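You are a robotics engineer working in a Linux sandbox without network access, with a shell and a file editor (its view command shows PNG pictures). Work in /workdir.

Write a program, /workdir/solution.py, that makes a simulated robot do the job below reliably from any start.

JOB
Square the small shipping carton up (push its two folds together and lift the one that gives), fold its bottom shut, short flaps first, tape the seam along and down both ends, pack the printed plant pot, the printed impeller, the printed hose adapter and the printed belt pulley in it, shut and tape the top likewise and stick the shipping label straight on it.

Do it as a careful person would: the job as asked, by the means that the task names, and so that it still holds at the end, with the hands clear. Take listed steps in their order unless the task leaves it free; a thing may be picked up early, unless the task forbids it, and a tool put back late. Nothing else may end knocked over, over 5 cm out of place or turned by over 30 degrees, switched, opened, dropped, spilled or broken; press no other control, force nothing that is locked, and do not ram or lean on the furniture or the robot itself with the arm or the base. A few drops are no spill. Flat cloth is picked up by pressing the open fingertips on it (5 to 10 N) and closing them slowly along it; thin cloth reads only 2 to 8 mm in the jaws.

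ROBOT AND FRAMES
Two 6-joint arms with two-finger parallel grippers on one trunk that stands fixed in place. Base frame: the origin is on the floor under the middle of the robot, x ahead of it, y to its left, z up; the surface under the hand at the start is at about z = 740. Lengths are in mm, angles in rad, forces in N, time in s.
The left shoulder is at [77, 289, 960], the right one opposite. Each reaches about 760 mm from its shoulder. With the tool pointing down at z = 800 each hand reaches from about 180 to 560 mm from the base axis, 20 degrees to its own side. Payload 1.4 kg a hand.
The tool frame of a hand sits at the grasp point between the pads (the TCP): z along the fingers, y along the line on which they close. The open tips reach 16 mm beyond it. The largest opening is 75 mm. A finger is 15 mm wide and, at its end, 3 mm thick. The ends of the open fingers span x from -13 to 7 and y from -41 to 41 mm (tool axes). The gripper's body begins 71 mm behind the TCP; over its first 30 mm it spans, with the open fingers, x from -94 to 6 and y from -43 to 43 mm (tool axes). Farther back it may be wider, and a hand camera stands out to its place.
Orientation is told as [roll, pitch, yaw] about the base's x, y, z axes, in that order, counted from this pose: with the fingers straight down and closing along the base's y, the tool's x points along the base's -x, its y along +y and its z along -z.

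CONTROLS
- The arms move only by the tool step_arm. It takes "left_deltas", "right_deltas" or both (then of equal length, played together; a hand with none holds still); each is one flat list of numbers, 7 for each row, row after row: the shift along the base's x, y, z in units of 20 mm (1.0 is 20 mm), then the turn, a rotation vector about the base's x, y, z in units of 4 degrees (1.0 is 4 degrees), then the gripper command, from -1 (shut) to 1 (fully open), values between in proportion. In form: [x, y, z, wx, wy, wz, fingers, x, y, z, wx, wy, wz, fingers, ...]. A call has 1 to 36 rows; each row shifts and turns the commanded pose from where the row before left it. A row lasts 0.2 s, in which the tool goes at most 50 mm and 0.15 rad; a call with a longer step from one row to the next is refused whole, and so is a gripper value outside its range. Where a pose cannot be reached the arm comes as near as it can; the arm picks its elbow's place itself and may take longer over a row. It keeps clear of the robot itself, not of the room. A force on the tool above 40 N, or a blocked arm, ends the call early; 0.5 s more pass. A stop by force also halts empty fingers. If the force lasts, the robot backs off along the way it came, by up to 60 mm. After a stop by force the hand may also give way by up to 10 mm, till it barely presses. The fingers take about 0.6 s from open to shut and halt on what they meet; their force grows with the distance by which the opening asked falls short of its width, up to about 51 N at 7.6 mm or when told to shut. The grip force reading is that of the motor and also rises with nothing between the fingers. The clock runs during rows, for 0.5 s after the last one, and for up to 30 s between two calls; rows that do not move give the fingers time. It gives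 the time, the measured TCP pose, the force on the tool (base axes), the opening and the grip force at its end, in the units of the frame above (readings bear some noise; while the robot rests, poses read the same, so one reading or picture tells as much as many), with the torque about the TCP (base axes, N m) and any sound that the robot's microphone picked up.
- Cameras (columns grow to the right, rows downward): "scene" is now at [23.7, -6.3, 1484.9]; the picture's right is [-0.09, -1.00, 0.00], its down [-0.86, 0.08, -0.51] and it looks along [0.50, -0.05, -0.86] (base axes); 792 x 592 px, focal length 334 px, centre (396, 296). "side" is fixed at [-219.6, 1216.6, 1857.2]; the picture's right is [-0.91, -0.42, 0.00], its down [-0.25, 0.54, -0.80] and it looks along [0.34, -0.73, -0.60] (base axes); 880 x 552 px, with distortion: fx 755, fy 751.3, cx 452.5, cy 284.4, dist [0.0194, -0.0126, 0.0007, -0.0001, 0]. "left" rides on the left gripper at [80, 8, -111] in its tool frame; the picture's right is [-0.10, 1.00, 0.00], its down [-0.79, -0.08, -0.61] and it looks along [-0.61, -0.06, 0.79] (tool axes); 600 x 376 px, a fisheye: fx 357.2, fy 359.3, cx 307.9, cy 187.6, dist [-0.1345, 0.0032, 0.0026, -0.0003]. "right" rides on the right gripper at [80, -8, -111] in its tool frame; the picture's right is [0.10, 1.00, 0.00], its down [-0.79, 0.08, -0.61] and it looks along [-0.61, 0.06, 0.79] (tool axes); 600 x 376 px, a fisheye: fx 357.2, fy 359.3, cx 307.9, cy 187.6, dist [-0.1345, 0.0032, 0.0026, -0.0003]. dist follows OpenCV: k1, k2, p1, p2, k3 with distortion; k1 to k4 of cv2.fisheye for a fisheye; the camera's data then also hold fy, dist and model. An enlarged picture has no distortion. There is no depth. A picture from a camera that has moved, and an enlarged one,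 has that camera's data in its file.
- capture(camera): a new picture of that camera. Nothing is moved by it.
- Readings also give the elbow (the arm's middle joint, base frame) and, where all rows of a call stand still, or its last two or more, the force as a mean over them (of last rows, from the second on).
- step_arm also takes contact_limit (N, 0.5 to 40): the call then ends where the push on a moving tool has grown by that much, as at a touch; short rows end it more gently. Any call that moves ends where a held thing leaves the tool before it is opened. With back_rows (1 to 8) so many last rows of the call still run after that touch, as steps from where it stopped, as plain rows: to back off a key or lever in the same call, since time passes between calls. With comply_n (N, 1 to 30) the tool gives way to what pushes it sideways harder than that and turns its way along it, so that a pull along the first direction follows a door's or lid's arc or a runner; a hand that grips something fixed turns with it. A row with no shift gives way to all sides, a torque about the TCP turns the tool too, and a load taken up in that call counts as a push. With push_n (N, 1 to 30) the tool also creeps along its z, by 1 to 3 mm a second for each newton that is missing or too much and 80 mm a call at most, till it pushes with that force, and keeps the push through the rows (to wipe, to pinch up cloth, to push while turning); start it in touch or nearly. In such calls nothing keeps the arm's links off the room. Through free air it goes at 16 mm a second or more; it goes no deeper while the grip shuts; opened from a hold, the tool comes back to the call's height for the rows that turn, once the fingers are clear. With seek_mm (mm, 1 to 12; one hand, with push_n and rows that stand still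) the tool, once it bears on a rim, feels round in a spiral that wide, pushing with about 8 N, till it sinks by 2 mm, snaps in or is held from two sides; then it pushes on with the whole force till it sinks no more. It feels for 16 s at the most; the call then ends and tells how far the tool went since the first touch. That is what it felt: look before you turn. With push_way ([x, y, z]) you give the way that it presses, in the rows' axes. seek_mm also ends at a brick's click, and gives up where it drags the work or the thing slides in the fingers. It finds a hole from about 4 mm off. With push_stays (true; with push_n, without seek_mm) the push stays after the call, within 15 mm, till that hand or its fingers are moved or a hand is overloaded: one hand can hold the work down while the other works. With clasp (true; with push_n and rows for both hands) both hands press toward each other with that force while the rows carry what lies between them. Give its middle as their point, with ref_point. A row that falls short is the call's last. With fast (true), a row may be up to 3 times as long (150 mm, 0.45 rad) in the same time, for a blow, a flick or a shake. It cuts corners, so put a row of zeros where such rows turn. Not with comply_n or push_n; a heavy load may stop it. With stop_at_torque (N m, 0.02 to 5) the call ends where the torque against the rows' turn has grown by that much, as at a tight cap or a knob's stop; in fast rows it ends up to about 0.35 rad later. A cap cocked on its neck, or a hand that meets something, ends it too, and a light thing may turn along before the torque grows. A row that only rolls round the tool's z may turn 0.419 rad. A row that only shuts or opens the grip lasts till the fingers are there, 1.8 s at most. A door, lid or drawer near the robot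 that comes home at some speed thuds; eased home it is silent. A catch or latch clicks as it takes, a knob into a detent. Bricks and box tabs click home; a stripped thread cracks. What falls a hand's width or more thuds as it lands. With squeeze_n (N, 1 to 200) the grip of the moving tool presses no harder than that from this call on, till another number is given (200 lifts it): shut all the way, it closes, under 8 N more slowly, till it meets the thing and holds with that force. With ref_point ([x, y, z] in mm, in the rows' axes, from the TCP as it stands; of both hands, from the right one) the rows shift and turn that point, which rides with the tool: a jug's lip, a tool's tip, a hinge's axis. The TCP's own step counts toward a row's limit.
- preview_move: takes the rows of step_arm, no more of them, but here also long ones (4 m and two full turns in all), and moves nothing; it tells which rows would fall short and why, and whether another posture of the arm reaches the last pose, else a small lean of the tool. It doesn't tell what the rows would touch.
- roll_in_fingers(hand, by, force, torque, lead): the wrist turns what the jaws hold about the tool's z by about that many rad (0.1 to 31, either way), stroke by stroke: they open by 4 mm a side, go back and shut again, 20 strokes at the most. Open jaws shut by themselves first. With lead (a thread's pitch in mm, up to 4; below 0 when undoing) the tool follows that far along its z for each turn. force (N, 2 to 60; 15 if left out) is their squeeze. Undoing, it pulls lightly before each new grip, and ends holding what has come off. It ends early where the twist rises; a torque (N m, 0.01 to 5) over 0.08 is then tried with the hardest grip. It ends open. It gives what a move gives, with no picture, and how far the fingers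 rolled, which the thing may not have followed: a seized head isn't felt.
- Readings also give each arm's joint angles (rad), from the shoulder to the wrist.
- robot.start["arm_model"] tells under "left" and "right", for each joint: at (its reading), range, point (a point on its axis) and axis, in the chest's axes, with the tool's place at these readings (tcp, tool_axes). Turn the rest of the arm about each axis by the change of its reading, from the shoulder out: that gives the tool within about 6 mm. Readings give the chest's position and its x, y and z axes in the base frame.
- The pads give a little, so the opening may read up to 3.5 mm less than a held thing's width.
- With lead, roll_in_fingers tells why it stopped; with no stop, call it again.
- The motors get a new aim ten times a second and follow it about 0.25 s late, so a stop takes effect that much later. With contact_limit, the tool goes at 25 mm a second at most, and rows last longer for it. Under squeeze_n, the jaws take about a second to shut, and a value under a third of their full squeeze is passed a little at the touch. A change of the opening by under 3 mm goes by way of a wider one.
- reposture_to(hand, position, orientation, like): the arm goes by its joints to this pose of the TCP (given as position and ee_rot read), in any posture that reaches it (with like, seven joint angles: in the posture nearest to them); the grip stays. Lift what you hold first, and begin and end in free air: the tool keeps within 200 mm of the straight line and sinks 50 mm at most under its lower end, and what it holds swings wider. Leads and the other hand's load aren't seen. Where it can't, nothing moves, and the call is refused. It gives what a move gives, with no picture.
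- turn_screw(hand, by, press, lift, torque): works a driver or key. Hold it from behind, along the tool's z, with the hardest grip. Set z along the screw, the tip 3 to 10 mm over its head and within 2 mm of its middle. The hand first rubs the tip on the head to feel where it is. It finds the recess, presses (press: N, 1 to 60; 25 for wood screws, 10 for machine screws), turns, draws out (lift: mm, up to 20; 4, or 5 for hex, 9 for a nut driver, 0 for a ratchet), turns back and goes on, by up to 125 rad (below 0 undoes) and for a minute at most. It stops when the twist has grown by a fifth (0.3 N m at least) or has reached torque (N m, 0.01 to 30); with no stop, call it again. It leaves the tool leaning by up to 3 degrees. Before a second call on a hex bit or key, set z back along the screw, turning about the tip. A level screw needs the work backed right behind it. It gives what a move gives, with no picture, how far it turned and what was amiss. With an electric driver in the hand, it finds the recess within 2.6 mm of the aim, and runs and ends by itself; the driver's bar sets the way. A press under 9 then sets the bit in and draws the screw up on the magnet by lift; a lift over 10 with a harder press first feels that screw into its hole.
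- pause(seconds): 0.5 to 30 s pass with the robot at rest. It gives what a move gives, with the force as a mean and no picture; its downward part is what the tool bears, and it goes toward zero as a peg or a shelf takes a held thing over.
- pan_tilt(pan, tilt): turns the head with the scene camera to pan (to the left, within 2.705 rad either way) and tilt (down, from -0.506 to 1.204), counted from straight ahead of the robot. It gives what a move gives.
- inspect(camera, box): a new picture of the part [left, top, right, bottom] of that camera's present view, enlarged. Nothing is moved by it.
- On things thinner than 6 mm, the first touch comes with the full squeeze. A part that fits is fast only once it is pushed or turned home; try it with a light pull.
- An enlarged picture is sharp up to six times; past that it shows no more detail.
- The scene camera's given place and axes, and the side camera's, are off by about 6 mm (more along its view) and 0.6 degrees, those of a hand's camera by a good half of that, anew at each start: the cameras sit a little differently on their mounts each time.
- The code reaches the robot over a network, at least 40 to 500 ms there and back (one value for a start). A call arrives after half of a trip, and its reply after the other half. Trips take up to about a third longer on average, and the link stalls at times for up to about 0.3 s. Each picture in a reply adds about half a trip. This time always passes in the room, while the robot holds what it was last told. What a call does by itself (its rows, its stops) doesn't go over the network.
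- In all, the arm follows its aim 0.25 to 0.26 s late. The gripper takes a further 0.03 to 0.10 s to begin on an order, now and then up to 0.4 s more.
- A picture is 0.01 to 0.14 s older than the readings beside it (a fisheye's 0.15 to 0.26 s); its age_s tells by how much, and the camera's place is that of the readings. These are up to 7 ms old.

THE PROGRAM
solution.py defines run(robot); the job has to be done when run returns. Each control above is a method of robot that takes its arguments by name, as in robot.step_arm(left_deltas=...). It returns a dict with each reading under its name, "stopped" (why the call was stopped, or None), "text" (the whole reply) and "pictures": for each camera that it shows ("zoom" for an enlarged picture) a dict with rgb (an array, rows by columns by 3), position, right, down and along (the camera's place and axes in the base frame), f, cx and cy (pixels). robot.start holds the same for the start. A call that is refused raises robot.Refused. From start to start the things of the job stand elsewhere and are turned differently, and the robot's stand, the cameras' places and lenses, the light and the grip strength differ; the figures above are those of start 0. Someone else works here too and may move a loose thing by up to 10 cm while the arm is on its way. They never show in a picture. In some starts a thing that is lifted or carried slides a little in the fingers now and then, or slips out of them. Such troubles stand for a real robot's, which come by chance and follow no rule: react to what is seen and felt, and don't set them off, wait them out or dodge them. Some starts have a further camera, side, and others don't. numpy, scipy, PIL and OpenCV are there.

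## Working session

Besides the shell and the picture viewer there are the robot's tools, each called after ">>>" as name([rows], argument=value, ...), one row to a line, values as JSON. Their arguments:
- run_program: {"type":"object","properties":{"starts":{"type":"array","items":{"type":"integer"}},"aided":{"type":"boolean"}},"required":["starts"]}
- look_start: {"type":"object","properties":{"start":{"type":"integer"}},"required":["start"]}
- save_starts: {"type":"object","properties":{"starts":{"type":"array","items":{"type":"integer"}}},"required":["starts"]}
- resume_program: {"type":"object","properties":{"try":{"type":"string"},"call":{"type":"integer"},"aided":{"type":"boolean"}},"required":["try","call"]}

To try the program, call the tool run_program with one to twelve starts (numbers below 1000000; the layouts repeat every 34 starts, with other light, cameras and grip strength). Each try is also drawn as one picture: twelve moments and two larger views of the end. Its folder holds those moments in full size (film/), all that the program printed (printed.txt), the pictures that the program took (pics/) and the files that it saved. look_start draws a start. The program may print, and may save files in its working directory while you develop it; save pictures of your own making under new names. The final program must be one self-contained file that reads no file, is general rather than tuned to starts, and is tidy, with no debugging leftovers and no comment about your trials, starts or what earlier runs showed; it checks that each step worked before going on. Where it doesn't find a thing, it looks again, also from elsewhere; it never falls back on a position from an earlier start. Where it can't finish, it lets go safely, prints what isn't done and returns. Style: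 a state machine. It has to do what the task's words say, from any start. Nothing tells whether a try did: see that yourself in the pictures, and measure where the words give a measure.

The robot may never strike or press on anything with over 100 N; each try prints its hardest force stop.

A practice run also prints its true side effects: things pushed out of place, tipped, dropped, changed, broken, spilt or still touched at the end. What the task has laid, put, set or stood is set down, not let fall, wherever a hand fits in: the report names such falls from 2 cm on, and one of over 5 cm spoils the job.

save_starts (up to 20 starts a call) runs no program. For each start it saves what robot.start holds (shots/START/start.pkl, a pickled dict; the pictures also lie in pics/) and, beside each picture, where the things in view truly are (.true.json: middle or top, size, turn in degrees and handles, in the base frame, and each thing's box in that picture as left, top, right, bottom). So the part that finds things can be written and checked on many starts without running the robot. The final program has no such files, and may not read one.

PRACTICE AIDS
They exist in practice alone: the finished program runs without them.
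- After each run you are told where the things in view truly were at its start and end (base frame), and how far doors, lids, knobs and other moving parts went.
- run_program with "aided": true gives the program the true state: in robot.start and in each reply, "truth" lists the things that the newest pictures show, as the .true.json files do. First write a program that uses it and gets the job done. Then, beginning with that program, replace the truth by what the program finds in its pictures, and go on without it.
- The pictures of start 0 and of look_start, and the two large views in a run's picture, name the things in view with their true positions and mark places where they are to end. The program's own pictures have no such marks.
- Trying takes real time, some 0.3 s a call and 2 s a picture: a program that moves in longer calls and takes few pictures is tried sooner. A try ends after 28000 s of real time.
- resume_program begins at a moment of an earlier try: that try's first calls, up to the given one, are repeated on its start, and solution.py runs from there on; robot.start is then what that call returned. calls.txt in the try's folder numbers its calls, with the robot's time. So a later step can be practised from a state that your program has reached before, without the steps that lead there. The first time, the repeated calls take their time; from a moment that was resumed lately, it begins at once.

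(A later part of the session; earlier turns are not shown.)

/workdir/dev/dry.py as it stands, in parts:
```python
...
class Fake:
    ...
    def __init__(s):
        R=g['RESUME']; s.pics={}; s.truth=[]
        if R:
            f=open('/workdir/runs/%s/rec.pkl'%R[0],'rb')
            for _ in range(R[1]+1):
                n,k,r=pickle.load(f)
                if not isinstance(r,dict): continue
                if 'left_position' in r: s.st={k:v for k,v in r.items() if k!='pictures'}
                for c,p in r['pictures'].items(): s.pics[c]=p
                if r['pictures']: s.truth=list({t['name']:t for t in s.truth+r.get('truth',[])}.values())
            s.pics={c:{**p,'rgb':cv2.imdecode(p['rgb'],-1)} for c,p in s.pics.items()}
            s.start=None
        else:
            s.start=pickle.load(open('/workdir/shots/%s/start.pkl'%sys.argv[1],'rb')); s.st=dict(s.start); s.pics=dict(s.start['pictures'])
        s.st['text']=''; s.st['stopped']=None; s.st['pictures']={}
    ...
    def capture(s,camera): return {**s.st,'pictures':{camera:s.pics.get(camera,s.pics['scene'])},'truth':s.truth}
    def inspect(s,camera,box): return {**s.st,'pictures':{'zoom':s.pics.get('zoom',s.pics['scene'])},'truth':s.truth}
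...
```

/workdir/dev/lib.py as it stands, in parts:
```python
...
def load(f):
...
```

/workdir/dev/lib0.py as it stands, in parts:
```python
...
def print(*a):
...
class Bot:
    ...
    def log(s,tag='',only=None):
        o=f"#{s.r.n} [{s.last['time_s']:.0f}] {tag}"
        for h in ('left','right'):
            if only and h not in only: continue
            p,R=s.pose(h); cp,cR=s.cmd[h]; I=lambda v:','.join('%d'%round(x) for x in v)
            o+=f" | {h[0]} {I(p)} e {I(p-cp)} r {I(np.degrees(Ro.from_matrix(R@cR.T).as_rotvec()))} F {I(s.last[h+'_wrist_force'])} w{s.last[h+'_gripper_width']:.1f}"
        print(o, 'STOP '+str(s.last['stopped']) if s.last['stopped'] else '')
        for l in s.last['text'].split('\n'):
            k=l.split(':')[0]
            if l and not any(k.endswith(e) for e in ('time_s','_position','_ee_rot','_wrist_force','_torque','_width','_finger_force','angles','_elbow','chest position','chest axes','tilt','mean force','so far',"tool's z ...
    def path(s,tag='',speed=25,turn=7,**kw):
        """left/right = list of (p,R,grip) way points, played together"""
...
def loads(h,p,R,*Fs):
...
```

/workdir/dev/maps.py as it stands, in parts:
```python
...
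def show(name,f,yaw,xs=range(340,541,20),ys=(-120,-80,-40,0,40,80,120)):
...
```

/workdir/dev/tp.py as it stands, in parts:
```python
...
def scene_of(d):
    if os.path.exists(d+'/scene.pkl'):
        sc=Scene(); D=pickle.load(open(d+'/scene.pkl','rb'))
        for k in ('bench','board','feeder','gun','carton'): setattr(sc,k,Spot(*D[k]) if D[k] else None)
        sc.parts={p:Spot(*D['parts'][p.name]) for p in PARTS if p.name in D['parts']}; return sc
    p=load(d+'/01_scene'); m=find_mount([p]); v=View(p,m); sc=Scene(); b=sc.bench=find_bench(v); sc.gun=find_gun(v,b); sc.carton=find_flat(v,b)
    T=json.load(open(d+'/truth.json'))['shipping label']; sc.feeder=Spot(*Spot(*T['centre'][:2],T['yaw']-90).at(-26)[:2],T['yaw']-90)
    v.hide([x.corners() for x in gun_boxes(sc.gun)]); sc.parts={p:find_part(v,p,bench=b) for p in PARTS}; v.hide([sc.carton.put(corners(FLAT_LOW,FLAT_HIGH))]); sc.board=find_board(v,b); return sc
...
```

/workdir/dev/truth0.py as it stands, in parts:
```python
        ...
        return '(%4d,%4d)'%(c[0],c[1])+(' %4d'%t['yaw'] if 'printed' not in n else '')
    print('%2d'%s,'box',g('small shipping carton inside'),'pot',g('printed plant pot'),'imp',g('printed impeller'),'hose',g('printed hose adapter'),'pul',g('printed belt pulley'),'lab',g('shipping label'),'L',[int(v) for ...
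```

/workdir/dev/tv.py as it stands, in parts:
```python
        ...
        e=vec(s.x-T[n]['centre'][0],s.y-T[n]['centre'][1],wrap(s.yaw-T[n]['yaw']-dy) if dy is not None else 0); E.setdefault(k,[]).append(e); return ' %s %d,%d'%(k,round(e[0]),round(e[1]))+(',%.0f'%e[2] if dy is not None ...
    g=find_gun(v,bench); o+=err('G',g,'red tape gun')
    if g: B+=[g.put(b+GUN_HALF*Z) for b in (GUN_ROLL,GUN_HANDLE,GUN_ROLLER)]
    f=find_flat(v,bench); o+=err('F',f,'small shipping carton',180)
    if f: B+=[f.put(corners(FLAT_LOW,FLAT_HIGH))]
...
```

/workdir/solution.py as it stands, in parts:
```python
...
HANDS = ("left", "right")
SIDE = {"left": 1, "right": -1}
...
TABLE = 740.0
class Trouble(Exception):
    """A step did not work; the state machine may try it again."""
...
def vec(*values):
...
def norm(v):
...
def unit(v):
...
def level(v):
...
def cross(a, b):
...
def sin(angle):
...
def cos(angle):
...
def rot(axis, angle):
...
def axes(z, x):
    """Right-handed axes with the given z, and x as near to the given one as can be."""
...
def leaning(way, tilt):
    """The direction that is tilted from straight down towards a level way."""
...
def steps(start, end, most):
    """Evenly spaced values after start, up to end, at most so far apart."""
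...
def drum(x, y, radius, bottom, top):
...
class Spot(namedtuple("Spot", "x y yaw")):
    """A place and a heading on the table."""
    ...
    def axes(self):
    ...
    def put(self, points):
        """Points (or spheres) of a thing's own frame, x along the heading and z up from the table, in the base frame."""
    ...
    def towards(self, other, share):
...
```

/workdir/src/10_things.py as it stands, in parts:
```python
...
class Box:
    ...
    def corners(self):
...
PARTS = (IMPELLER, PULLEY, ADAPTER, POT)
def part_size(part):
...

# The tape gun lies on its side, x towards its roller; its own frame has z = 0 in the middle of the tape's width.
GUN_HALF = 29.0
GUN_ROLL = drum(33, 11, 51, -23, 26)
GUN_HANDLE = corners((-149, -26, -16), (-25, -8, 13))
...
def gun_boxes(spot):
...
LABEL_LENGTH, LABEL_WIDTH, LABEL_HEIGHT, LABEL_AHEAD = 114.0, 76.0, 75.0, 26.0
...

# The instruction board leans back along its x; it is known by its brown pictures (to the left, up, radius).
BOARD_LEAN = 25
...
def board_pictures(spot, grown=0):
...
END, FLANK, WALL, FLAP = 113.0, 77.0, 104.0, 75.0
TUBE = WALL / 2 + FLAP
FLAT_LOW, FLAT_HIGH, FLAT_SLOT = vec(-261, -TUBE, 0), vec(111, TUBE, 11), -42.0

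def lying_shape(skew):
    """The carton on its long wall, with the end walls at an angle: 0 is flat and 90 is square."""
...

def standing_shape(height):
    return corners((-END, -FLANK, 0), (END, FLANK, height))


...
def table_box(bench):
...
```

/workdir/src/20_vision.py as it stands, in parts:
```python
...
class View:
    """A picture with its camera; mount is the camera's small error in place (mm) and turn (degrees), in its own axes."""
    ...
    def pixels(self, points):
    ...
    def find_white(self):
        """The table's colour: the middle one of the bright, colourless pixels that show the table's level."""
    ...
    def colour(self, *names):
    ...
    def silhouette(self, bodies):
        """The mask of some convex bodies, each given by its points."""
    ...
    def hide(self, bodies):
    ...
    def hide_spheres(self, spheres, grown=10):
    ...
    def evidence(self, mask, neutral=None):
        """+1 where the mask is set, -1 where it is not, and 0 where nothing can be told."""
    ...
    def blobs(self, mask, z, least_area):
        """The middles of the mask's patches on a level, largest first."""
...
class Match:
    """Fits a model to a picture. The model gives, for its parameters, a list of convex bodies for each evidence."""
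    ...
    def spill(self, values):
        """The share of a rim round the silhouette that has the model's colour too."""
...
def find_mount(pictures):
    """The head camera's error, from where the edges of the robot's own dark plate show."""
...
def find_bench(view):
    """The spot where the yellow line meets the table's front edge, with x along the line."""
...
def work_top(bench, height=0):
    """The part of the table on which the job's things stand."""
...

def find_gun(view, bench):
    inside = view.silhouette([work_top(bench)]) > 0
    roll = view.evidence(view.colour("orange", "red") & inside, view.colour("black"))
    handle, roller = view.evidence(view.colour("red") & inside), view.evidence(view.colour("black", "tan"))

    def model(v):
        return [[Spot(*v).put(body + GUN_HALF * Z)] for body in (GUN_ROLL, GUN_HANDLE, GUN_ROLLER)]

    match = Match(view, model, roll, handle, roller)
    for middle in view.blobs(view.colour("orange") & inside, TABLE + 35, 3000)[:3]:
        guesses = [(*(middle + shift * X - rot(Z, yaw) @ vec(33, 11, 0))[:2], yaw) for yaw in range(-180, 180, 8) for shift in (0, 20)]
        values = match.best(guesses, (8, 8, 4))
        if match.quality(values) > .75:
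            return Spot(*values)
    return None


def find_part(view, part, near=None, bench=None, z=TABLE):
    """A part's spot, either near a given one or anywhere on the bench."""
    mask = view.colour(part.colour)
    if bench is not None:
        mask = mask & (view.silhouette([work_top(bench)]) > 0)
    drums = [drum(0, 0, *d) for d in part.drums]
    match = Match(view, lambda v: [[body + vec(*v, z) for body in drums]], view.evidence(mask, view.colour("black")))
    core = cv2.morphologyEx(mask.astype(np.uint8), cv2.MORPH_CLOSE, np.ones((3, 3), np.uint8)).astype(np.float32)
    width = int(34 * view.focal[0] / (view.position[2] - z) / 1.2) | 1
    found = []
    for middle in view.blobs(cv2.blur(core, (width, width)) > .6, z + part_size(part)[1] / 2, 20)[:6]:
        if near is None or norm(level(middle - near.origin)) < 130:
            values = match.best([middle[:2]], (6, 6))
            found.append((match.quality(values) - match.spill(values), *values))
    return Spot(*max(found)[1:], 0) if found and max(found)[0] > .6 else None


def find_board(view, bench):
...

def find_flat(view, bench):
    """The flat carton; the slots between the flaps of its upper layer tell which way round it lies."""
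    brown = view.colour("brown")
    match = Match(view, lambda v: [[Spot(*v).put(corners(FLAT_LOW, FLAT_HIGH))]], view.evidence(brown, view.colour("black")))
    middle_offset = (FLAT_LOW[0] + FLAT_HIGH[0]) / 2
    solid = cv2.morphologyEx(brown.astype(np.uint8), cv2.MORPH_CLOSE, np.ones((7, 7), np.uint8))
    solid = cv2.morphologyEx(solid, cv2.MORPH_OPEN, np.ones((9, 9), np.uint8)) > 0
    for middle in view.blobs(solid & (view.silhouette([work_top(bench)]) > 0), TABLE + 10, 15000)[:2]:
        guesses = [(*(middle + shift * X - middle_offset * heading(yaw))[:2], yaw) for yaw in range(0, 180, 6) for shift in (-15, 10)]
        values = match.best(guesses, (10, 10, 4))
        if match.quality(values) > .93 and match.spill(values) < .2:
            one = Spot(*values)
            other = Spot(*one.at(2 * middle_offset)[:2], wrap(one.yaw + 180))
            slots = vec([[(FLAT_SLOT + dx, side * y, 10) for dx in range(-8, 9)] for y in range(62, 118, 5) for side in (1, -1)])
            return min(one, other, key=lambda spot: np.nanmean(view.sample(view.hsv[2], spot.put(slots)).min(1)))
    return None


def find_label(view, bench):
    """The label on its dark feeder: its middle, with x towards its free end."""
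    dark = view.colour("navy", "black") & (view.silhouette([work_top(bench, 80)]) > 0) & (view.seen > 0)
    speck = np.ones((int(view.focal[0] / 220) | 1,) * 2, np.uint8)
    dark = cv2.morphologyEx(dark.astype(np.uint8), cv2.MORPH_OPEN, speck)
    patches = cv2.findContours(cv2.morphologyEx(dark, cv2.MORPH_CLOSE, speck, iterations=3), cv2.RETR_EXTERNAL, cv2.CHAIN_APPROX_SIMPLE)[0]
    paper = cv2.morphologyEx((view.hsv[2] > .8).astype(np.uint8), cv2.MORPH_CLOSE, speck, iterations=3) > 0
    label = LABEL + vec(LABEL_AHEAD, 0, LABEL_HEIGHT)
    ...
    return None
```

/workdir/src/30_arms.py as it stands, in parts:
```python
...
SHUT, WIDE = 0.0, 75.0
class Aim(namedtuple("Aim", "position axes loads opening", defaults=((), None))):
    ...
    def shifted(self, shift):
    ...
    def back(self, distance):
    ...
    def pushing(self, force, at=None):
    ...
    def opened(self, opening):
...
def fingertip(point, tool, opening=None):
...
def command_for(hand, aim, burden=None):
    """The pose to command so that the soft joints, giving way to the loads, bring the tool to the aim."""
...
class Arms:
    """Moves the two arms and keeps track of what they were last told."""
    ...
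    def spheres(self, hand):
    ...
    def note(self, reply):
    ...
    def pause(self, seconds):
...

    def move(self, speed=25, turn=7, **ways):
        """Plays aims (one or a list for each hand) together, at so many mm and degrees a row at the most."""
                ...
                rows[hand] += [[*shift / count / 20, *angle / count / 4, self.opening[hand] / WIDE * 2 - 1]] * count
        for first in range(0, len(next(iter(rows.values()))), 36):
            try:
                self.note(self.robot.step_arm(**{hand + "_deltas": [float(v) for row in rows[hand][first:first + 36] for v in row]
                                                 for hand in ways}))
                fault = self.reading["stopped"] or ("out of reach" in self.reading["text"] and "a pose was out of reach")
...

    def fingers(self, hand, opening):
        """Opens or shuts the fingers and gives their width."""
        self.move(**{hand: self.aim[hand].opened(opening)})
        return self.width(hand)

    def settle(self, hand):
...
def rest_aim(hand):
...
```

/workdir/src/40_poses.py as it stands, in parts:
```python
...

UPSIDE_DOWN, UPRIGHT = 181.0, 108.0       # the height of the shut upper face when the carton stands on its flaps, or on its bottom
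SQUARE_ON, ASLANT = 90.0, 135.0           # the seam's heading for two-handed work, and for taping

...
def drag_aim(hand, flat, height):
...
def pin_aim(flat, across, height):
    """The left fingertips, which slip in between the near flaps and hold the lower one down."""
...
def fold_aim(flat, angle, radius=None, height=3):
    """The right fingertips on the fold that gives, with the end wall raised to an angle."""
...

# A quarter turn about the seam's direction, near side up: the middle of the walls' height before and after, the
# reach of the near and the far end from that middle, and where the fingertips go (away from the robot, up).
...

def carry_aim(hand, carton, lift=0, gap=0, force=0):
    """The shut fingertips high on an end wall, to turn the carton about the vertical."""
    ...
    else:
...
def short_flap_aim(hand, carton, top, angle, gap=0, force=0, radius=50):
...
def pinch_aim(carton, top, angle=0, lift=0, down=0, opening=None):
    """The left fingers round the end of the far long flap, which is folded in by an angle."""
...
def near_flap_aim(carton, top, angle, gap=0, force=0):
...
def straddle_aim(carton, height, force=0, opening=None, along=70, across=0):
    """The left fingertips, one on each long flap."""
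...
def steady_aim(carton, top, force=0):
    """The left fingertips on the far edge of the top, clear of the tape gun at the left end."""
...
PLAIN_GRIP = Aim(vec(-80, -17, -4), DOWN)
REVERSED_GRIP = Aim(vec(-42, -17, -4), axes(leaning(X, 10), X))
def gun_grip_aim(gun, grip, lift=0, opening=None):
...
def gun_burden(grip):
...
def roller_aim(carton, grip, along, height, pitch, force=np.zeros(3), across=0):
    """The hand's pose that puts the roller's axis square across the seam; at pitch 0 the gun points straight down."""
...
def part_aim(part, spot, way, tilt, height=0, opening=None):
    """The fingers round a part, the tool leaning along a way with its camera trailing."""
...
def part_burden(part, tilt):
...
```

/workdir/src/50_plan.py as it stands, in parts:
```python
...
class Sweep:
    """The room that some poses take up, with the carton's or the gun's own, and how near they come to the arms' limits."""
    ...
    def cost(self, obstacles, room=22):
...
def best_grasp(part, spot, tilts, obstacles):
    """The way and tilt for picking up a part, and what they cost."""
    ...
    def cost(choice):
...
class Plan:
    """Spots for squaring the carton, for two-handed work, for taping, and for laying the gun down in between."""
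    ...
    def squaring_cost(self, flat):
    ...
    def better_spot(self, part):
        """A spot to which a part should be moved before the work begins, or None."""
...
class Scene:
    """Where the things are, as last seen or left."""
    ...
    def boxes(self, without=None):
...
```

```bash
cd /workdir; python3 - <<'E'
s=open('src/40_poses.py').read()
i=s.index('# A quarter turn about'); j=s.index('def carry_aim')
s=s[:i]+'''# A quarter turn about the seam's direction, near side up. From the middle of the walls, as the carton is before it:
# how far it reaches down and away from the robot, and where the fingertips go (away, up). Then how far the tools
# dip at first, and how much they point along the seam at first and at last.
Quarter = namedtuple("Quarter", "below beyond axle dip slants")
STAND_UP = Quarter(FLANK, TUBE, (-10, 36), 22, (62, 56))
LAY_DOWN = Quarter(TUBE, FLANK, (-28, 8), 27, (56, 50))
SET_UPRIGHT = Quarter(FLANK, WALL / 2 + 3, (-30, 34), 24, (56, 46))


def clasp_aim(hand, carton, quarter, share, lift=0, gap=0, force=0):
    """Both open fingertips on an end wall, part of the way through a quarter turn."""
    inward, turn = -SIDE[hand] * carton.along, rot(carton.along, 90 * share)
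    slant = np.interp(share, (0, 1), quarter.slants)
    tool = turn @ axes(cos(slant) * leaning(carton.across, 90 - quarter.dip) + sin(slant) * inward, inward)
    height = quarter.beyond * sin(90 * share) + quarter.below * cos(90 * share) + lift
    point = carton.at(SIDE[hand] * (END + gap), 0, height) + turn @ (quarter.axle[0] * carton.across + quarter.axle[1] * Z)
    return fingertip(point, tool, 60).pushing(force * inward)


'''+s[j:]
s=s.replace('''UPSIDE_DOWN, UPRIGHT = 181.0, 108.0       # the height of the shut upper face when the carton stands on its flaps, or on its bottom
''','')
open('src/40_poses.py','w').write(s)
s=open('src/10_things.py').read()
s=s.replace('FLAT_LOW, FLAT_HIGH,','UPSIDE_DOWN, UPRIGHT = 181.0, 108.0       # the height of the shut upper face, standing on the open flaps or on the bottom\nFLAT_LOW, FLAT_HIGH,')
s=s.replace('''def standing_shape(height):
    return corners((-END, -FLANK, 0), (END, FLANK, height))
''','''def tipped_shape(angle):
    """The flat carton with the fold that should give raised as by the end wall's angle, but without opening."""
    return (corners(FLAT_LOW, FLAT_HIGH) - END * X) @ rot(Y, angle * .4).T + END * X


def standing_shape(top, flaps=()):
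    """The walls, and the upper flaps (left, right, near, far) folded in by their angles."""
    bodies = [corners((-END, -FLANK, 0), (END, FLANK, top - 3))]
    for angle, out, hinge, width in zip(flaps, (X, -X, Y, -Y), (END - 3, END - 3, FLANK, FLANK), (71, 71, 110, 110)):
        edge = hinge * out + (top - 4) * Z + width * np.outer((1, -1), cross(Z, out))
        bodies.append(np.vstack([edge, edge + FLAP * (cos(angle) * Z - sin(angle) * out)]))
    return bodies
''')
open('src/10_things.py','w').write(s)

s=open('src/20_vision.py').read()
s=s.replace('''def find_part(view, part, near=None, bench=None, z=TABLE):
    """A part's spot, either near a given one or anywhere on the bench."""
    mask = view.colour(part.colour)
    if bench is not None:
        mask = mask & (view.silhouette([work_top(bench)]) > 0)
    drums = [drum(0, 0, *d) for d in part.drums]
    match = Match(view, lambda v: [[body + vec(*v, z) for body in drums]], view.evidence(mask, view.colour("black")))
    core = cv2.morphologyEx(mask.astype(np.uint8), cv2.MORPH_CLOSE, np.ones((3, 3), np.uint8)).astype(np.float32)
    width = int(34 * view.focal[0] / (view.position[2] - z) / 1.2) | 1
    found = []
    for middle in view.blobs(cv2.blur(core, (width, width)) > .6, z + part_size(part)[1] / 2, 20)[:6]:
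        if near is None or norm(level(middle - near.origin)) < 130:
            values = match.best([middle[:2]], (6, 6))
            found.append((match.quality(values) - match.spill(values), *values))
    return Spot(*max(found)[1:], 0) if found and max(found)[0] > .6 else None
''','''def refine_gun(view, gun):
    """The gun's spot and the table's height as a hand's camera sees them, or None where it is not about there."""
    def model(v):
        return [[Spot(*v[:3]).put(body + (GUN_HALF + v[3]) * Z)] for body in (GUN_ROLL, GUN_HANDLE)]

    match = Match(view, model, view.evidence(view.colour("orange", "red")), view.evidence(view.colour("red")))
    values = match.best([(gun.x + x, gun.y + y, gun.yaw, 0) for x in (-12, 0, 12) for y in (-12, 0, 12)], (6, 6, 3, 6))
    return (Spot(*values[:3]), values[3]) if match.quality(values) > .8 and abs(values[3]) < 25 else None


def part_match(view, part, mask):
    """A part's model: its place, and optionally how high it seems to stand."""
    drums = [drum(0, 0, *d) for d in part.drums]
    return Match(view, lambda v: [[body + (v[0], v[1], TABLE + sum(v[2:])) for body in drums]], view.evidence(mask, view.colour("black")))


def find_part(view, part, bench):
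    mask = view.colour(part.colour) & (view.silhouette([work_top(bench)]) > 0)
    match = part_match(view, part, mask)
    width = int(28 * view.focal[0] / (view.position[2] - TABLE)) | 1
    found = []
    for middle in view.blobs(cv2.blur(mask.astype(np.float32), (width, width)) > .6, TABLE + part_size(part)[1] / 2, 20)[:6]:
        values = match.best([middle[:2]], (6, 6))
        found.append((match.quality(values) - match.spill(values), *values))
    return Spot(*max(found)[1:], 0) if found and max(found)[0] > .6 else None


def refine_part(view, part, spot):
    """A part's spot and the table's height as a hand's camera sees them, or None where it is not about there."""
    match = part_match(view, part, view.colour(part.colour))
    values = match.best([(spot.x + x, spot.y + y, 0) for x in range(-30, 31, 15) for y in range(-30, 31, 15)], (6, 6, 6))
    return (Spot(*values[:2], 0), values[2]) if match.quality(values) > .8 and abs(values[2]) < 25 else None
''')
s+='''def fit_carton(view, guess, shape, extra=(), reach=0):
    """Fits shape(*extra) to the picture near a guess; gives its spot, the extra values and the fit's quality."""
    match = Match(view, lambda v: [[Spot(*v[:3]).put(body) for body in shape(*v[3:])]], view.evidence(view.colour("card"), view.colour("black")))
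    shifts = np.arange(-reach, reach + 1, 25)
    guesses = [(guess.x + x, guess.y + y, guess.yaw + yaw, *extra) for x in shifts for y in shifts for yaw in ((-20, 0, 20) if reach else (0,))]
    values = match.best(guesses, (8, 8, 4) + (8,) * len(extra))
    return Spot(*values[:3]), values[3:], match.quality(values) - match.spill(values)


class Eyes:
    """The head's camera, corrected by its mount's error, and the hands' cameras."""

    def __init__(self, robot, arms):
        self.robot, self.arms = robot, arms
        self.mount, self.white, self.camera = np.zeros(6), None, None

    def picture(self, pan, tilt):
        self.arms.note(self.robot.pan_tilt(pan=pan, tilt=tilt))
        picture = self.robot.capture(camera="scene")["pictures"]["scene"]
        self.camera = View(picture)
        return picture

    def calibrate(self):
        pictures = [self.picture(0, tilt) for tilt in (1.2, 1.05)]
        self.mount = find_mount(pictures)
        self.white = View(pictures[-1], self.mount).find_white()
        return self.view(pictures[-1])

    def view(self, picture):
        view = View(picture, self.mount, self.white)
        for hand in HANDS:
            view.hide_spheres(self.arms.spheres(hand))
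        return view

    def overview(self):
        return self.view(self.robot.capture(camera="scene")["pictures"]["scene"])

    def close_up(self, point, half):
        """An enlarged picture that reaches so many mm to either side of a point."""
        rows, columns = self.camera.size
        wide = min(half * self.camera.focal[0] / ((point - self.camera.position) @ self.camera.axes[:, 2]), columns / 2)
        reach = vec(wide, wide * rows / columns)
        middle = np.clip(self.camera.pixels(point), reach, vec(columns, rows) - reach)
        box = [int(v) for v in (*(middle - reach), *(middle + reach))]
        return self.view(self.robot.inspect(camera="scene", box=box)["pictures"]["zoom"])

    def from_hand(self, hand):
        view = View(self.robot.inspect(camera=hand, box=[60, 38, 540, 338])["pictures"]["zoom"])
        colours = view.rgb[::4, ::4].reshape(-1, 3)
        plain = colours[(colours.min(1) > .72 * colours.max(1)) & (colours.max(1) > 70)]
        view.white = np.median(plain, 0) if len(plain) > 200 else self.white
        return view


'''
open('src/20_vision.py','w').write(s)

s=open('src/30_arms.py').read()
s=s.replace('''    def move(self, speed=25, turn=7, **ways):''','''    def move(self, speed=25, turn=7, squeeze=None, **ways):''')
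s=s.replace('''        for first in range(0, len(next(iter(rows.values()))), 36):''','''        options = {"squeeze_n": squeeze} if squeeze else {}
        for first in range(0, len(next(iter(rows.values()))), 36):''').replace('''                                                 for hand in ways}))''','''                                                 for hand in ways}, **options))''')
s=s.replace('''    def fingers(self, hand, opening):
        """Opens or shuts the fingers and gives their width."""
        self.move(**{hand: self.aim[hand].opened(opening)})
        return self.width(hand)
''','''    def fingers(self, hand, opening, squeeze=200):
        """Opens or shuts the fingers and gives their width."""
        self.move(squeeze=squeeze, **{hand: self.aim[hand].opened(opening)})
        return self.width(hand)

    def beyond(self, hand, aim, point=None):
        """How far a point that rides with the tool, by default its tip, is from where the aim puts it."""
        point, pose = aim.tip if point is None else point, self.pose(hand)
        return pose.position + pose.axes @ aim.axes.T @ (point - aim.position) - point

    def touch(self, most=30, **feelers):
        """Feels along a way from an aim, for each hand (aim, way[, point]), till the tool bears on something.

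        The command leads by 10 mm, and a tool that does not follow it is in touch. Gives how far along the way that is.
        """
        pushes, depths = {}, dict.fromkeys(feelers, 0.0)
        for hand, (aim, way, *point) in feelers.items():
            at = point[0] if point else aim.tip
            bent = command_for(hand, aim.free().pushing(way, at))
            give = (bent.position + bent.axes @ aim.axes.T @ (at - aim.position) - at) @ way
            force = min(10 / give, 9)
            pushes[hand] = aim.free().pushing(force * way, at).shifted((10 - force * give) * way), way, at
        for _ in range(8):
            self.move(6, **{hand: aim.shifted(depths[hand] * way) for hand, (aim, way, _) in pushes.items()})
            found = {hand: self.beyond(hand, feelers[hand][0], at) @ way for hand, (_, way, at) in pushes.items()}
            if all(abs(found[hand] - depths[hand]) < 3 for hand in feelers):
                return found
            if max(found.values()) > most:
                break
            depths = found
        raise Trouble("nothing was felt where it should be")
''')
open('src/30_arms.py','w').write(s)
E
cat > src/60_job.py <<'E'
# ---------------------------------------------------------------- the job

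def together(aims_of, values):
    """Lists of aims for both hands, one for each value."""
    return {hand: [aims_of(hand, value) for value in values] for hand in HANDS}


class Job:
    """The state machine. A state does one step and returns the name of the next one."""

    def __init__(self, robot):
        self.arms = Arms(robot)
        self.eyes = Eyes(robot, self.arms)
        self.scene = Scene()
        self.plan = self.gun_home = None
        self.state, self.attempts = "survey", {}
        self.top = UPSIDE_DOWN          # the height of the face that is being shut
        self.grip = None                # how the right hand holds the gun

    def run(self):
        while self.state != "done":
            self.step()

    def step(self):
        self.state = getattr(self, self.state)()

    # ------------------------------------------------------------ moving and looking

    def travel(self, without=None, speed=36, **goals):
        table = [table_box(self.scene.bench)] if self.scene.bench else []
        self.arms.travel(self.scene.boxes(without) + table, speed, **goals)

    def rest(self, *hands):
        self.travel(**{hand: rest_aim(hand) for hand in hands})

    def search(self, what, finder):
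        """Looks for a thing from straight ahead and then with the head turned."""
        found = finder(self.eyes.overview())
        for pan in () if found else (-.45, .45, 0):
            view = self.eyes.view(self.eyes.picture(pan, 1.05))
            found = found or finder(view)
        if not found:
            raise Trouble(f"the {what} was not found")
        return found

    def look_for_gun(self):
        rough = self.search("tape gun", lambda view: find_gun(view, self.scene.bench))
        self.scene.gun = find_gun(self.eyes.close_up(rough.at(0, 0, 30), 260), self.scene.bench) or rough

    def look_for_part(self, part, view=None):
        def finder(view):
            view.hide([box.corners() for box in gun_boxes(self.scene.gun)] if self.scene.gun else [])
            return find_part(view, part, self.scene.bench)

        self.scene.parts[part] = view and finder(view) or self.search(part.name, finder)

    def look_for_label(self):
        bench = self.scene.bench
        label = find_label(self.eyes.close_up(bench.at(270, 150, 60), 330), bench) or self.search("label", lambda view: find_label(view, bench))
        self.scene.feeder = Spot(*label.at(-LABEL_AHEAD)[:2], label.yaw)
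        return label

    def carton_view(self, height=80):
        """A close-up of the carton, with other things of its colours struck out."""
        view = self.eyes.close_up(self.scene.carton.at(0, 0, height), 320)
        view.hide(board_pictures(self.scene.board, 16) if self.scene.board else [])
        view.hide([box.corners() for box in gun_boxes(self.scene.gun)] if self.scene.gun else [])
        return view

    def look_at_carton(self, shape, *extra):
        """Updates the carton's spot and gives the shape's extra values."""
        view = self.carton_view()
        spot, values, quality = fit_carton(view, self.scene.carton, shape, extra)
        if quality < .88 or spot.off(self.scene.carton)[0] > 20:
            spot, values, quality = max((spot, values, quality), fit_carton(view, self.scene.carton, shape, extra, 100), key=lambda fit: fit[2])
        if quality < .75:
            raise Trouble("the carton does not look as it should")
        self.scene.carton = spot
        return values

    # ------------------------------------------------------------ getting ready

    def survey(self):
        scene = self.scene
        self.travel(**{hand: rest_aim(hand).opened(SHUT) for hand in HANDS})
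        view = self.eyes.calibrate()
        scene.bench = find_bench(view) or self.search("table", find_bench)
        scene.carton = find_flat(view, scene.bench) or self.search("carton", lambda other: find_flat(other, scene.bench))
        self.look_for_gun()
        self.look_for_label()
        for part in PARTS:
            self.look_for_part(part, view)
        view.hide([scene.carton.put(corners(FLAT_LOW, FLAT_HIGH))])
        scene.board = find_board(view, scene.bench)
        self.gun_home = scene.gun
        self.plan = Plan(scene)
        return "make_room"

    def make_room(self):
        """Sets aside the parts that stand where the work is to be done."""
        for part in PARTS:
            spot = self.plan.better_spot(part)
            if spot:
                tilts = self.pick(part, (8, 20, 35, 50, 62))
                way, tilt, _ = best_grasp(part, spot, tilts, self.scene.boxes())
                self.travel(**{part.hand: part_aim(part, spot, way, tilt, 60)})
                self.set_down(part, part_aim(part, spot, way, tilt, 6))
                self.scene.parts[part] = spot
                self.arms.move(**{part.hand: part_aim(part, spot, way, tilt, 75)})
        self.rest(*HANDS)
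        return "align"

    def pick(self, part, tilts):
        """Picks a part up and gives the tilt of the tool, as the only one that keeps the part upright."""
        arms, hand, scene = self.arms, part.hand, self.scene
        for _ in range(3):
            way, tilt, _ = best_grasp(part, scene.parts[part], tilts, scene.boxes(part))
            self.travel(**{hand: part_aim(part, scene.parts[part], way, tilt, 62, WIDE)})
            seen = refine_part(self.eyes.from_hand(hand), part, scene.parts[part])
            if seen and seen[0].off(scene.parts[part])[0] < 30:
                break
            self.rest(hand)
            self.look_for_part(part)
        else:
            raise Trouble(f"the {part.name} was not under the hand")
        spot, height = seen
        sag = arms.beyond(hand, arms.aim[hand])
        aim = part_aim(part, spot, way, tilt, height).shifted(-.7 * sag)
        arms.move(15, **{hand: [aim.shifted(45 * Z), aim]})
        width = arms.fingers(hand, SHUT, 22)
        arms.move(15, **{hand: aim.shifted(70 * Z)})
        if min(width, arms.width(hand)) < 1.1 * part_size(part)[0]:
            raise Trouble(f"the {part.name} was not gripped")
        arms.burden[hand] = part_burden(part, tilt)
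        del scene.parts[part]
        return (tilt,)

    def set_down(self, part, aim):
        """Lowers a part from just above till it stands, and lets go."""
        arms, hand = self.arms, part.hand
        arms.move(12, **{hand: aim})
        depth = arms.touch(**{hand: (aim, -Z)})[hand]
        arms.move(**{hand: aim.shifted((1 - depth) * Z)})
        arms.burden[hand] = None
        arms.fingers(hand, min(WIDE, arms.width(hand) + 16))

    def look_for_flat(self):
        self.scene.carton = self.search("flat carton", lambda view: find_flat(view, self.scene.bench))
        self.scene.carton_size = (FLAT_LOW, FLAT_HIGH)
        return self.scene.carton

    def align(self):
        """Slides the flat carton to where it can be squared, under a fingertip of each hand."""
        arms, goal = self.arms, self.plan.squaring
        for _ in range(4):
            flat = self.look_for_flat()
            if self.plan.squaring_cost(flat) < self.plan.squaring_cost(goal) + 100 or flat.off(goal)[0] < 8 and flat.off(goal)[1] < 3:
                break
            self.travel(**{hand: drag_aim(hand, flat, 45) for hand in HANDS})
            if self.carton_has_moved(lambda: [corners(FLAT_LOW, FLAT_HIGH)]):
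                self.rest(*HANDS)
                continue
            depths = arms.touch(**{hand: (drag_aim(hand, flat, 12), -Z) for hand in HANDS})

            def dragging(hand, share):
                aim, ahead = (drag_aim(hand, flat.towards(goal, s), 12 - depths[hand]) for s in (share, share + .01))
                return aim.pushing(-5 * Z + (2.2 * unit(ahead.tip - aim.tip) if share else 0))

            arms.move(8, **together(dragging, np.linspace(0, 1, 2 + int(flat.off(goal)[1] / 8))))
            arms.move(12, **together(lambda hand, height: drag_aim(hand, goal, height), (14, 50)))
            self.rest(*HANDS)
        return "square"

    def carton_has_moved(self, shape):
        """With the hands already near: whether the carton is no longer where it was seen."""
        spot, _, quality = fit_carton(self.carton_view(40), self.scene.carton, shape)
        distance, angle = spot.off(self.scene.carton)
        return quality < .75 or distance > 14 or angle > 6

    # ------------------------------------------------------------ squaring and turning the carton

    def square(self):
        """Pins the lower wall by its flap, raises the fold that gives and pushes it on past square, so that it stays."""
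        arms, flat = self.arms, self.scene.carton
        self.travel(left=pin_aim(flat, -142, 40), right=fold_aim(flat, 0, 165, 40))
        if self.carton_has_moved(lambda: [corners(FLAT_LOW, FLAT_HIGH)]):
            self.rest(*HANDS)
            return "align"
        depths = arms.touch(left=(pin_aim(flat, -142, 2), -Z), right=(fold_aim(flat, 0, 165, 2), -Z))
        left, right = 2 - depths["left"], 2 - depths["right"]
        arms.move(8, left=pin_aim(flat, -142, left + 7), right=fold_aim(flat, 0, 163, right + 3))
        arms.move(5, left=pin_aim(flat, -116, left + 7))
        arms.move(5, left=pin_aim(flat, -115, left + 3).pushing(-10 * Z))
        arms.move(5, right=fold_aim(flat, 0, 150, right + 3).pushing(3 * flat.along))

        def arc(*angles):
            return [fold_aim(flat, angle).pushing(2 * flat.along) for angle in angles]

        arms.move(8, right=arc(5, 10, 20, 35, 50))
        self.carton_view()
        arms.move(10, right=arc(70, 90, 105, 120, 135, 135, 135))
        arms.move(15, right=arc(120, 105, 90, 75, 60))
        self.scene.carton_size = (vec(-END, -TUBE, 0), vec(END, TUBE, 2 * FLANK))
        arms.move(15, left=[pin_aim(flat, -116, left + 12), pin_aim(flat, -150, left + 35)],
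                  right=[fold_aim(flat, 60, 150), fold_aim(flat, 60, 190)])
        self.rest(*HANDS)
        skew, = self.look_at_carton(lambda angle: [lying_shape(angle)], 90)
        if abs(skew - 90) > 12:
            raise Trouble("the carton did not stay square")
        return "stand_up"

    def quarter_turn(self, quarter, goal, size):
        """Takes the carton between both hands, turns its near side up and sets it down at a spot."""
        arms, start = self.arms, self.scene.carton
        self.travel(**{hand: clasp_aim(hand, start, quarter, 0, 0, 26) for hand in HANDS})
        depths = arms.touch(**{hand: (clasp_aim(hand, start, quarter, 0, 0, 2), -SIDE[hand] * start.along) for hand in HANDS})
        gap = 2 - sum(depths.values()) / 2

        def turning(hand, stage):
            return clasp_aim(hand, start.towards(goal, min(1, 1.6 * stage[0])), quarter, *stage, gap, 5.5)

        arms.move(12, 5, **together(turning, [(0, 0), (0, 18)] + [(share, 18) for share in steps(0, 1, .17)]))
        arms.move(5, **together(turning, [(1, -3)]))
        self.scene.carton, self.scene.carton_size = goal, size
        arms.move(10, **together(lambda hand, away: clasp_aim(hand, goal, quarter, 1, 0, away), (gap, 28)))
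        self.rest(*HANDS)

    def stand_up(self):
        self.quarter_turn(STAND_UP, self.plan.square_on, self.open_size())
        return "fold_short_flaps"

    def open_size(self):
        return vec(-END, -FLANK, 0), vec(END, FLANK, self.top + FLAP)

    def look_at_open_carton(self, short):
        return self.look_at_carton(lambda near, far: standing_shape(self.top, (short, short, near, far)), 0, 0)

    # ------------------------------------------------------------ shutting a face

    def fold_short_flaps(self):
        """Folds both short flaps in, well past level, since they spring back."""
        arms, top = self.arms, self.top
        self.look_at_open_carton(0)
        carton = self.scene.carton
        first, last = (0, 165) if top == UPSIDE_DOWN else (-30, 150)
        self.travel(**{hand: short_flap_aim(hand, carton, top, first, 35) for hand in HANDS})
        arms.move(10, **together(lambda hand, angle: short_flap_aim(hand, carton, top, angle, 0, 1.5 + angle / 66), range(first, last + 1, 15)))
        arms.pause(3 if top == UPSIDE_DOWN else 15)
        arms.move(15, **together(lambda hand, angle: short_flap_aim(hand, carton, top, angle), range(last - 15, 59, -15)))
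        arms.move(**{hand: short_flap_aim(hand, carton, top, 45, 50) for hand in HANDS})
        self.rest(*HANDS)
        return "fetch_gun" if top == UPSIDE_DOWN else "fold_long_flaps"

    def fetch_gun(self):
        """Lays the gun down near by, turned so that it can be taken up the way in which it works."""
        self.take_gun(PLAIN_GRIP)
        self.lay_gun(self.plan.parking)
        self.rest("right")
        return "fold_long_flaps"

    def take_gun(self, grip):
        arms, scene = self.arms, self.scene
        for _ in range(3):
            self.look_for_gun()
            self.travel(right=gun_grip_aim(scene.gun, grip, 70, 56))
            seen = refine_gun(self.eyes.from_hand("right"), scene.gun)
            if seen and seen[0].off(scene.gun)[0] < 25:
                break
            self.rest("right")
        else:
            raise Trouble("the tape gun was not under the hand")
        sag = arms.beyond("right", arms.aim["right"])
        aim = gun_grip_aim(seen[0], grip, seen[1]).shifted(-.7 * sag)
        arms.move(14, right=[aim.shifted(45 * Z), aim])
        if not 17 < arms.fingers("right", SHUT) < 27:
            raise Trouble("the tape gun was not gripped")
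        self.grip, arms.burden["right"], scene.gun = grip, gun_burden(grip), None
        arms.move(10, right=aim.shifted(75 * Z))

    def lay_gun(self, spot):
        arms = self.arms
        self.travel(speed=26, right=gun_grip_aim(spot, self.grip, 70))
        arms.move(12, right=gun_grip_aim(spot, self.grip, 15))
        arms.move(5, right=gun_grip_aim(spot, self.grip, 0))
        arms.burden["right"] = None
        arms.move(5, right=gun_grip_aim(spot, self.grip, -1))
        arms.fingers("right", 56)
        arms.move(18, right=gun_grip_aim(spot, self.grip, 80))
        self.grip, self.scene.gun = None, spot

    def fold_long_flaps(self):
        """Draws the carton round by its far flap, folds both long flaps and leaves the left hand holding them down."""
        arms, top, goal = self.arms, self.top, self.plan.taping
        _, far = self.look_at_open_carton(90)
        start = self.scene.carton
        self.travel(left=pinch_aim(start, top, far, opening=50).back(75))
        arms.move(15, left=pinch_aim(start, top, far))
        if not 1.2 < arms.fingers("left", SHUT) < 6:
            raise Trouble("the far flap was not gripped")
        arms.move(10, 3, left=[pinch_aim(start.towards(goal, share), top, far, 4, -1) for share in np.linspace(0, 1, 6)] + [pinch_aim(goal, top, far)])
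        self.scene.carton = goal
        self.look_at_open_carton(90)
        carton = self.scene.carton
        pinch = pinch_aim(goal, top, far)

        def folding(hand, stage):
            push = near_flap_aim(carton, top, stage[0], 0, stage[1])
            force, at = push.loads[0]
            return push if hand == "right" else pinch.pushing(-(force @ carton.across) * carton.across, at).pushing(-5 * Z, carton.at(30))

        self.travel(right=near_flap_aim(carton, top, 0, 40))
        arms.move(8, 4, **together(folding, [(0, 0)] + [(angle, 7) for angle in range(0, 81, 10)] + [(90, 11)]))
        most = next((angle for angle in (76, 70, 64) if Sweep([("left", pinch_aim(carton, top, angle))]).cost([]) < 150), 58)
        arms.move(8, 4, left=[pinch_aim(carton, top, angle, 0, 5) for angle in steps(0, most, 13)])
        arms.pause(4)
        free = most - 31
        arms.move(8, 4, left=[pinch_aim(carton, top, most - 16, 0, 3), pinch_aim(carton, top, free)])
        arms.fingers("left", 22)
        arms.move(15, left=pinch_aim(carton, top, free).back(75))
        self.scene.carton_size = (vec(-END, -FLANK, 0), vec(END, FLANK, top + 60))
        self.travel(left=straddle_aim(carton, top + 76, 0, 60, across=12))
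        arms.move(left=straddle_aim(carton, top + 46, across=12))
        arms.move(6, left=[straddle_aim(carton, top + up, force, opening, across=across)
                           for up, force, opening, across in ((34, 5, 60, 8), (24, 7, 60, 3), (14, 8, 52, 0), (2, 11, 43, 0))])
        off = near_flap_aim(carton, top, 90)
        arms.move(8, left=straddle_aim(carton, top + 2, 20), right=off.shifted(4 * Z))
        arms.move(right=off.shifted(60 * Z - 40 * carton.across))
        self.scene.carton_size = (vec(-END, -FLANK, 0), vec(END, FLANK, top))
        self.rest("right")
        return "tape"

    def look_at_shut_carton(self):
        self.look_at_carton(lambda: standing_shape(self.top))
        return self.scene.carton

    def tape(self):
        """Rolls the tape up the right end, along the seam and down the left end, and cuts it."""
        arms, top = self.arms, self.top
        carton = self.look_at_shut_carton()
        t, hold = carton.along, arms.aim["left"]
        self.take_gun(REVERSED_GRIP)

        def roller(along, up, pitch, force=0 * Z):
            return roller_aim(carton, self.grip, along, top + up, pitch, force)

        def feel(aim, way):
            return arms.touch(right=(aim, way, aim.loads[0][1]))["right"]

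        self.travel(speed=26, right=roller(-150, -50, -15))
        self.eyes.close_up(carton.at(-170, 0, top), 200)
        wall = -127 + feel(roller(-127, -50, -15), t)
        arms.move(5, right=roller(wall, -50, -15, 6.5 * t), left=hold.pushing(-4 * t))
        arms.move(5, right=roller(wall, -14, -15, 6.5 * t))
        arms.move(6, right=roller(wall - 10, -14, -15), left=hold)
        arms.move(8, right=[roller(wall - 10, 22, -15), roller(wall + 21, 22, -15)])
        up = 13 - feel(roller(wall + 21, 13, -15), -Z)
        arms.move(6, right=[roller(wall + 21, up, -15, -7 * Z), roller(wall + 84, up, -15, -7 * Z)])
        arms.move(10, left=[hold.free(), hold.free().shifted(68 * Z + 40 * t)])
        self.rest("left")
        arms.move(6, right=[roller(30, up, 0, -7 * Z), roller(98, up, 15, -7 * Z)])
        self.carton_view(top)
        arms.move(8, right=[roller(98, up, 15), roller(100, up + 18, 15), roller(137, 20, 50), roller(140, -14, 58)])
        self.travel(left=steady_aim(carton, top + 12).back(30))
        depth = arms.touch(left=(steady_aim(carton, top + 3), -Z))["left"]
        steady = steady_aim(carton, top + 3 - depth, 11)
        arms.move(8, left=steady)
        wall = 128 - feel(roller(128, -14, 58), -t)
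        arms.move(5, right=roller(wall, -14, 58, -6.5 * t), left=steady.pushing(3 * t))
        arms.move(5, right=roller(wall, -52, 52, -6.5 * t))
        arms.move(6, right=roller(wall + 16, -48, 52), left=steady)
        arms.move(15, left=[steady.free(), steady.shifted(12 * Z).back(40)])
        self.rest("left")
        arms.move(10, right=[roller(150, -20, 50), roller(160, 60, 35)])
        self.lay_gun(self.plan.parking)
        self.rest("right")
        return "turn_back" if top == UPSIDE_DOWN else "return_gun"

    def turn_back(self):
        """Brings the carton round again to where both hands can turn it over."""
        arms, start, goal = self.arms, self.look_at_shut_carton(), self.plan.square_on
        self.travel(**{hand: carry_aim(hand, start, 0, 22) for hand in HANDS})
        depths = arms.touch(**{hand: (carry_aim(hand, start, 0, 2), -SIDE[hand] * start.along) for hand in HANDS})
        gap = 2 - sum(depths.values()) / 2
        stages = [(0, 0)] + [(share, 14) for share in np.linspace(0, 1, 6)] + [(1, -3)]
        arms.move(10, 4, **together(lambda hand, stage: carry_aim(hand, start.towards(goal, stage[0]), stage[1], gap, 4.5), stages))
        self.scene.carton = goal
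        arms.move(10, **together(lambda hand, away: carry_aim(hand, goal, 0, away), (gap, 26)))
        self.rest(*HANDS)
        return "lay_down"

    def lay_down(self):
        self.look_at_shut_carton()
        self.quarter_turn(LAY_DOWN, self.plan.square_on, (vec(-END, -WALL / 2 - 4, 0), vec(END, TUBE, 2 * FLANK)))
        return "set_upright"

    def set_upright(self):
        self.look_at_carton(lambda: [corners(*self.scene.carton_size)])
        self.top = UPRIGHT
        self.quarter_turn(SET_UPRIGHT, self.plan.square_on, self.open_size())
        return "done"


def run(robot):
    Job(robot).run()
E
cat > dev/harness.py <<'E'


# ---- development harness
import pickle as _pk, sys as _sys, glob as _glob, traceback as _tb, os as _os, json as _json
np.set_printoptions(precision=1,suppress=True,linewidth=170)
def _log(*a):
    with open('log.txt','a') as f: print(*a,file=f)
_I=lambda v:','.join('%d'%round(float(x)) for x in v)
class _Rec:
    def __init__(s,robot): s._r=robot; s.Refused=robot.Refused; s.start=robot.start; s.n=0; s.truth={}; s.fresh={}
    def __getattr__(s,name):
        def f(**kw):
            s.n+=1; rep=getattr(s._r,name)(**kw)
            if rep.get('pictures'): s.fresh={t['name']:t for t in rep.get('truth',[])}; s.truth.update(s.fresh)
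            for l in rep['text'].split('\n'):
                if l.startswith('heard'): _log('      ',l[:100])
            return rep
        return f
def _caller():
    f=_sys._getframe(2)
    while f and not isinstance(f.f_locals.get('self'),Job) or f.f_code.co_name in ('travel','rest','feel'): f=f.f_back
    return '%s:%d'%(f.f_code.co_name[:10],f.f_lineno-_L0)
_L0=Job.run.__code__.co_firstlineno-int(_JOBLINE)
_move=Arms.move
def _lmove(s,*a,**k):
    try: _move(s,*a,**k)
    finally:
        o='#%d %ds %s %s'%(s.robot.n,s.reading['time_s'],_caller(),_sys._getframe(1).f_code.co_name[:3])
        for h in HANDS:
            if h in k: o+=' |%s %s e%s F%s w%.1f'%(h[0],_I(s.pose(h).tip),_I(s.beyond(h,s.aim[h])),_I(s.reading[h+'_wrist_force']),s.width(h))
        _log(o)
Arms.move=_lmove
def _tc(R):
    T=R.fresh; N='small shipping carton'; o=''
    if N in T: o='C %s y%s t%s '%(_I(T[N]['centre']),T[N].get('yaw'),T[N].get('tilt'))
    if N+' inside' in T: o+='in %s '%_I(T[N+' inside']['top'])
    return o+' '.join('%s=%d'%(''.join(w[0] for w in n[22:].replace(' flap','').split()),t['now']) for n,t in sorted(T.items()) if n.startswith(N) and 'now' in t)
def _wrap(name,show):
    g=globals()[name]
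    def f(*a,**k):
        r=g(*a,**k); _log('   >',name,'#%d'%_R.n,show(r,a)); return r
    globals()[name]=f
_T=lambda n:(lambda t:t and _I(t['centre'])+' y%s t%s'%(t.get('yaw'),t.get('tilt')))(_R.fresh.get(n))
_wrap('fit_carton',lambda r,a:'%s %s q%.2f | %s'%(_I(r[0]),r[1],r[2],_tc(_R)))
_wrap('find_flat',lambda r,a:'%s | %s'%(r and _I(r),_T('small shipping carton')))
_wrap('find_gun',lambda r,a:'%s | %s'%(r and _I(r),_T('red tape gun')))
_wrap('find_label',lambda r,a:'%s | %s'%(r and _I(r),_T('shipping label')))
_wrap('refine_gun',lambda r,a:'%s from %s | %s'%(r and (_I(r[0]),round(r[1])),_I(a[1]),_T('red tape gun')))
_wrap('refine_part',lambda r,a:'%s %s from %s | %s'%(a[1].name,r and (_I(r[0]),round(r[1])),_I(a[2]),_T('printed '+a[1].name)))
_cv=Job.carton_view
def _lcv(s,*a):
    v=_cv(s,*a)
    if _sys._getframe(1).f_code.co_name not in ('look_at_carton','carton_has_moved'): _log('   > view #%d'%_R.n,_tc(_R))
    return v
Job.carton_view=_lcv
class _Pk(_pk.Pickler):
    def persistent_id(s,o):
        if o is _R: return 'robot'
        if isinstance(o,Part): return 'part:'+o.name
        if isinstance(o,type) and globals().get(o.__name__) is o and o is not Rotation: return 'class:'+o.__name__
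class _Un(_pk.Unpickler):
    def persistent_load(s,k): return _R if k=='robot' else globals()[k[6:]] if k[0]=='c' else next(p for p in PARTS if p.name==k[5:])
def _key(r): return [round(float(x),1) for x in [r['time_s'],*r['left_position'],*r['right_position']]]
def run(robot):
    global _R
    _R=_Rec(robot); job=None
    try:
        if robot.start['time_s']>1:
            best=min(((abs(vec(_json.load(open(f)))-_key(robot.start))@vec(.2,1,1,1,1,1,1),-_os.path.getmtime(f),f) for f in _glob.glob('/workdir/runs/*/snap_*.json')))
            f=best[2][:-4]+'pkl'; job,_R.n=_Un(open(f,'rb')).load(); _log('resumed',f,round(best[0],1),job.state); job.arms.reading=robot.start
            exec(_PATCH)
        else: job=Job(_R)
        step=Job.step
        def lstep(s):
            _log('== %s call %d'%(s.state,_R.n)); name='snap_%03d_%s'%(_R.n,s.state)
            s.arms.reading={k:v for k,v in s.arms.reading.items() if k!='pictures'}
            if s.eyes.camera: s.eyes.camera.rgb=None
            _Pk(open(name+'.pkl','wb')).dump((s,_R.n)); _json.dump(_key(s.arms.reading),open(name+'.json','w'))
            if s.state==_STOP: raise SystemExit
            step(s)
            if s.state=='make_room' and name.endswith('survey'):
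                p,sc=s.plan,s.scene; _log('plan',*map(_I,(p.squaring,p.square_on,p.taping,p.parking)),'bench',_I(sc.bench),'board',sc.board and _I(sc.board),'mount',s.eyes.mount)
                _pk.dump({**{k:getattr(sc,k) and tuple(getattr(sc,k)) for k in ('bench','board','feeder','gun','carton')},'parts':{p.name:tuple(v) for p,v in sc.parts.items()}},open('scene.pkl','wb'))
        Job.step=lstep; job.run(); _log('== end',job.state)
    except SystemExit: _log('== stopped')
    except Exception: _log('== EXC',_tb.format_exc()[-700:])
E
cat > mk <<'E'
#!/bin/bash
# mk [stop_state] [patch code]   dev build;   mk final   plain build
cd /workdir
if [ "$1" = final ]; then cat src/*.py > solution.py; else
(cat src/*.py; echo; echo "_STOP='$1'"; echo "_PATCH='''$2'''"; echo "_JOBLINE=$(grep -n '    def run(self)' src/60_job.py | cut -d: -f1)"; cat dev/harness.py) > solution.py; fi
python3 -m py_compile solution.py && python3 -m pyflakes solution.py 2>/dev/null | grep -v '_R\b' | head; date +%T
E
./mk fetch_gun
```

```text
23:49:05
```

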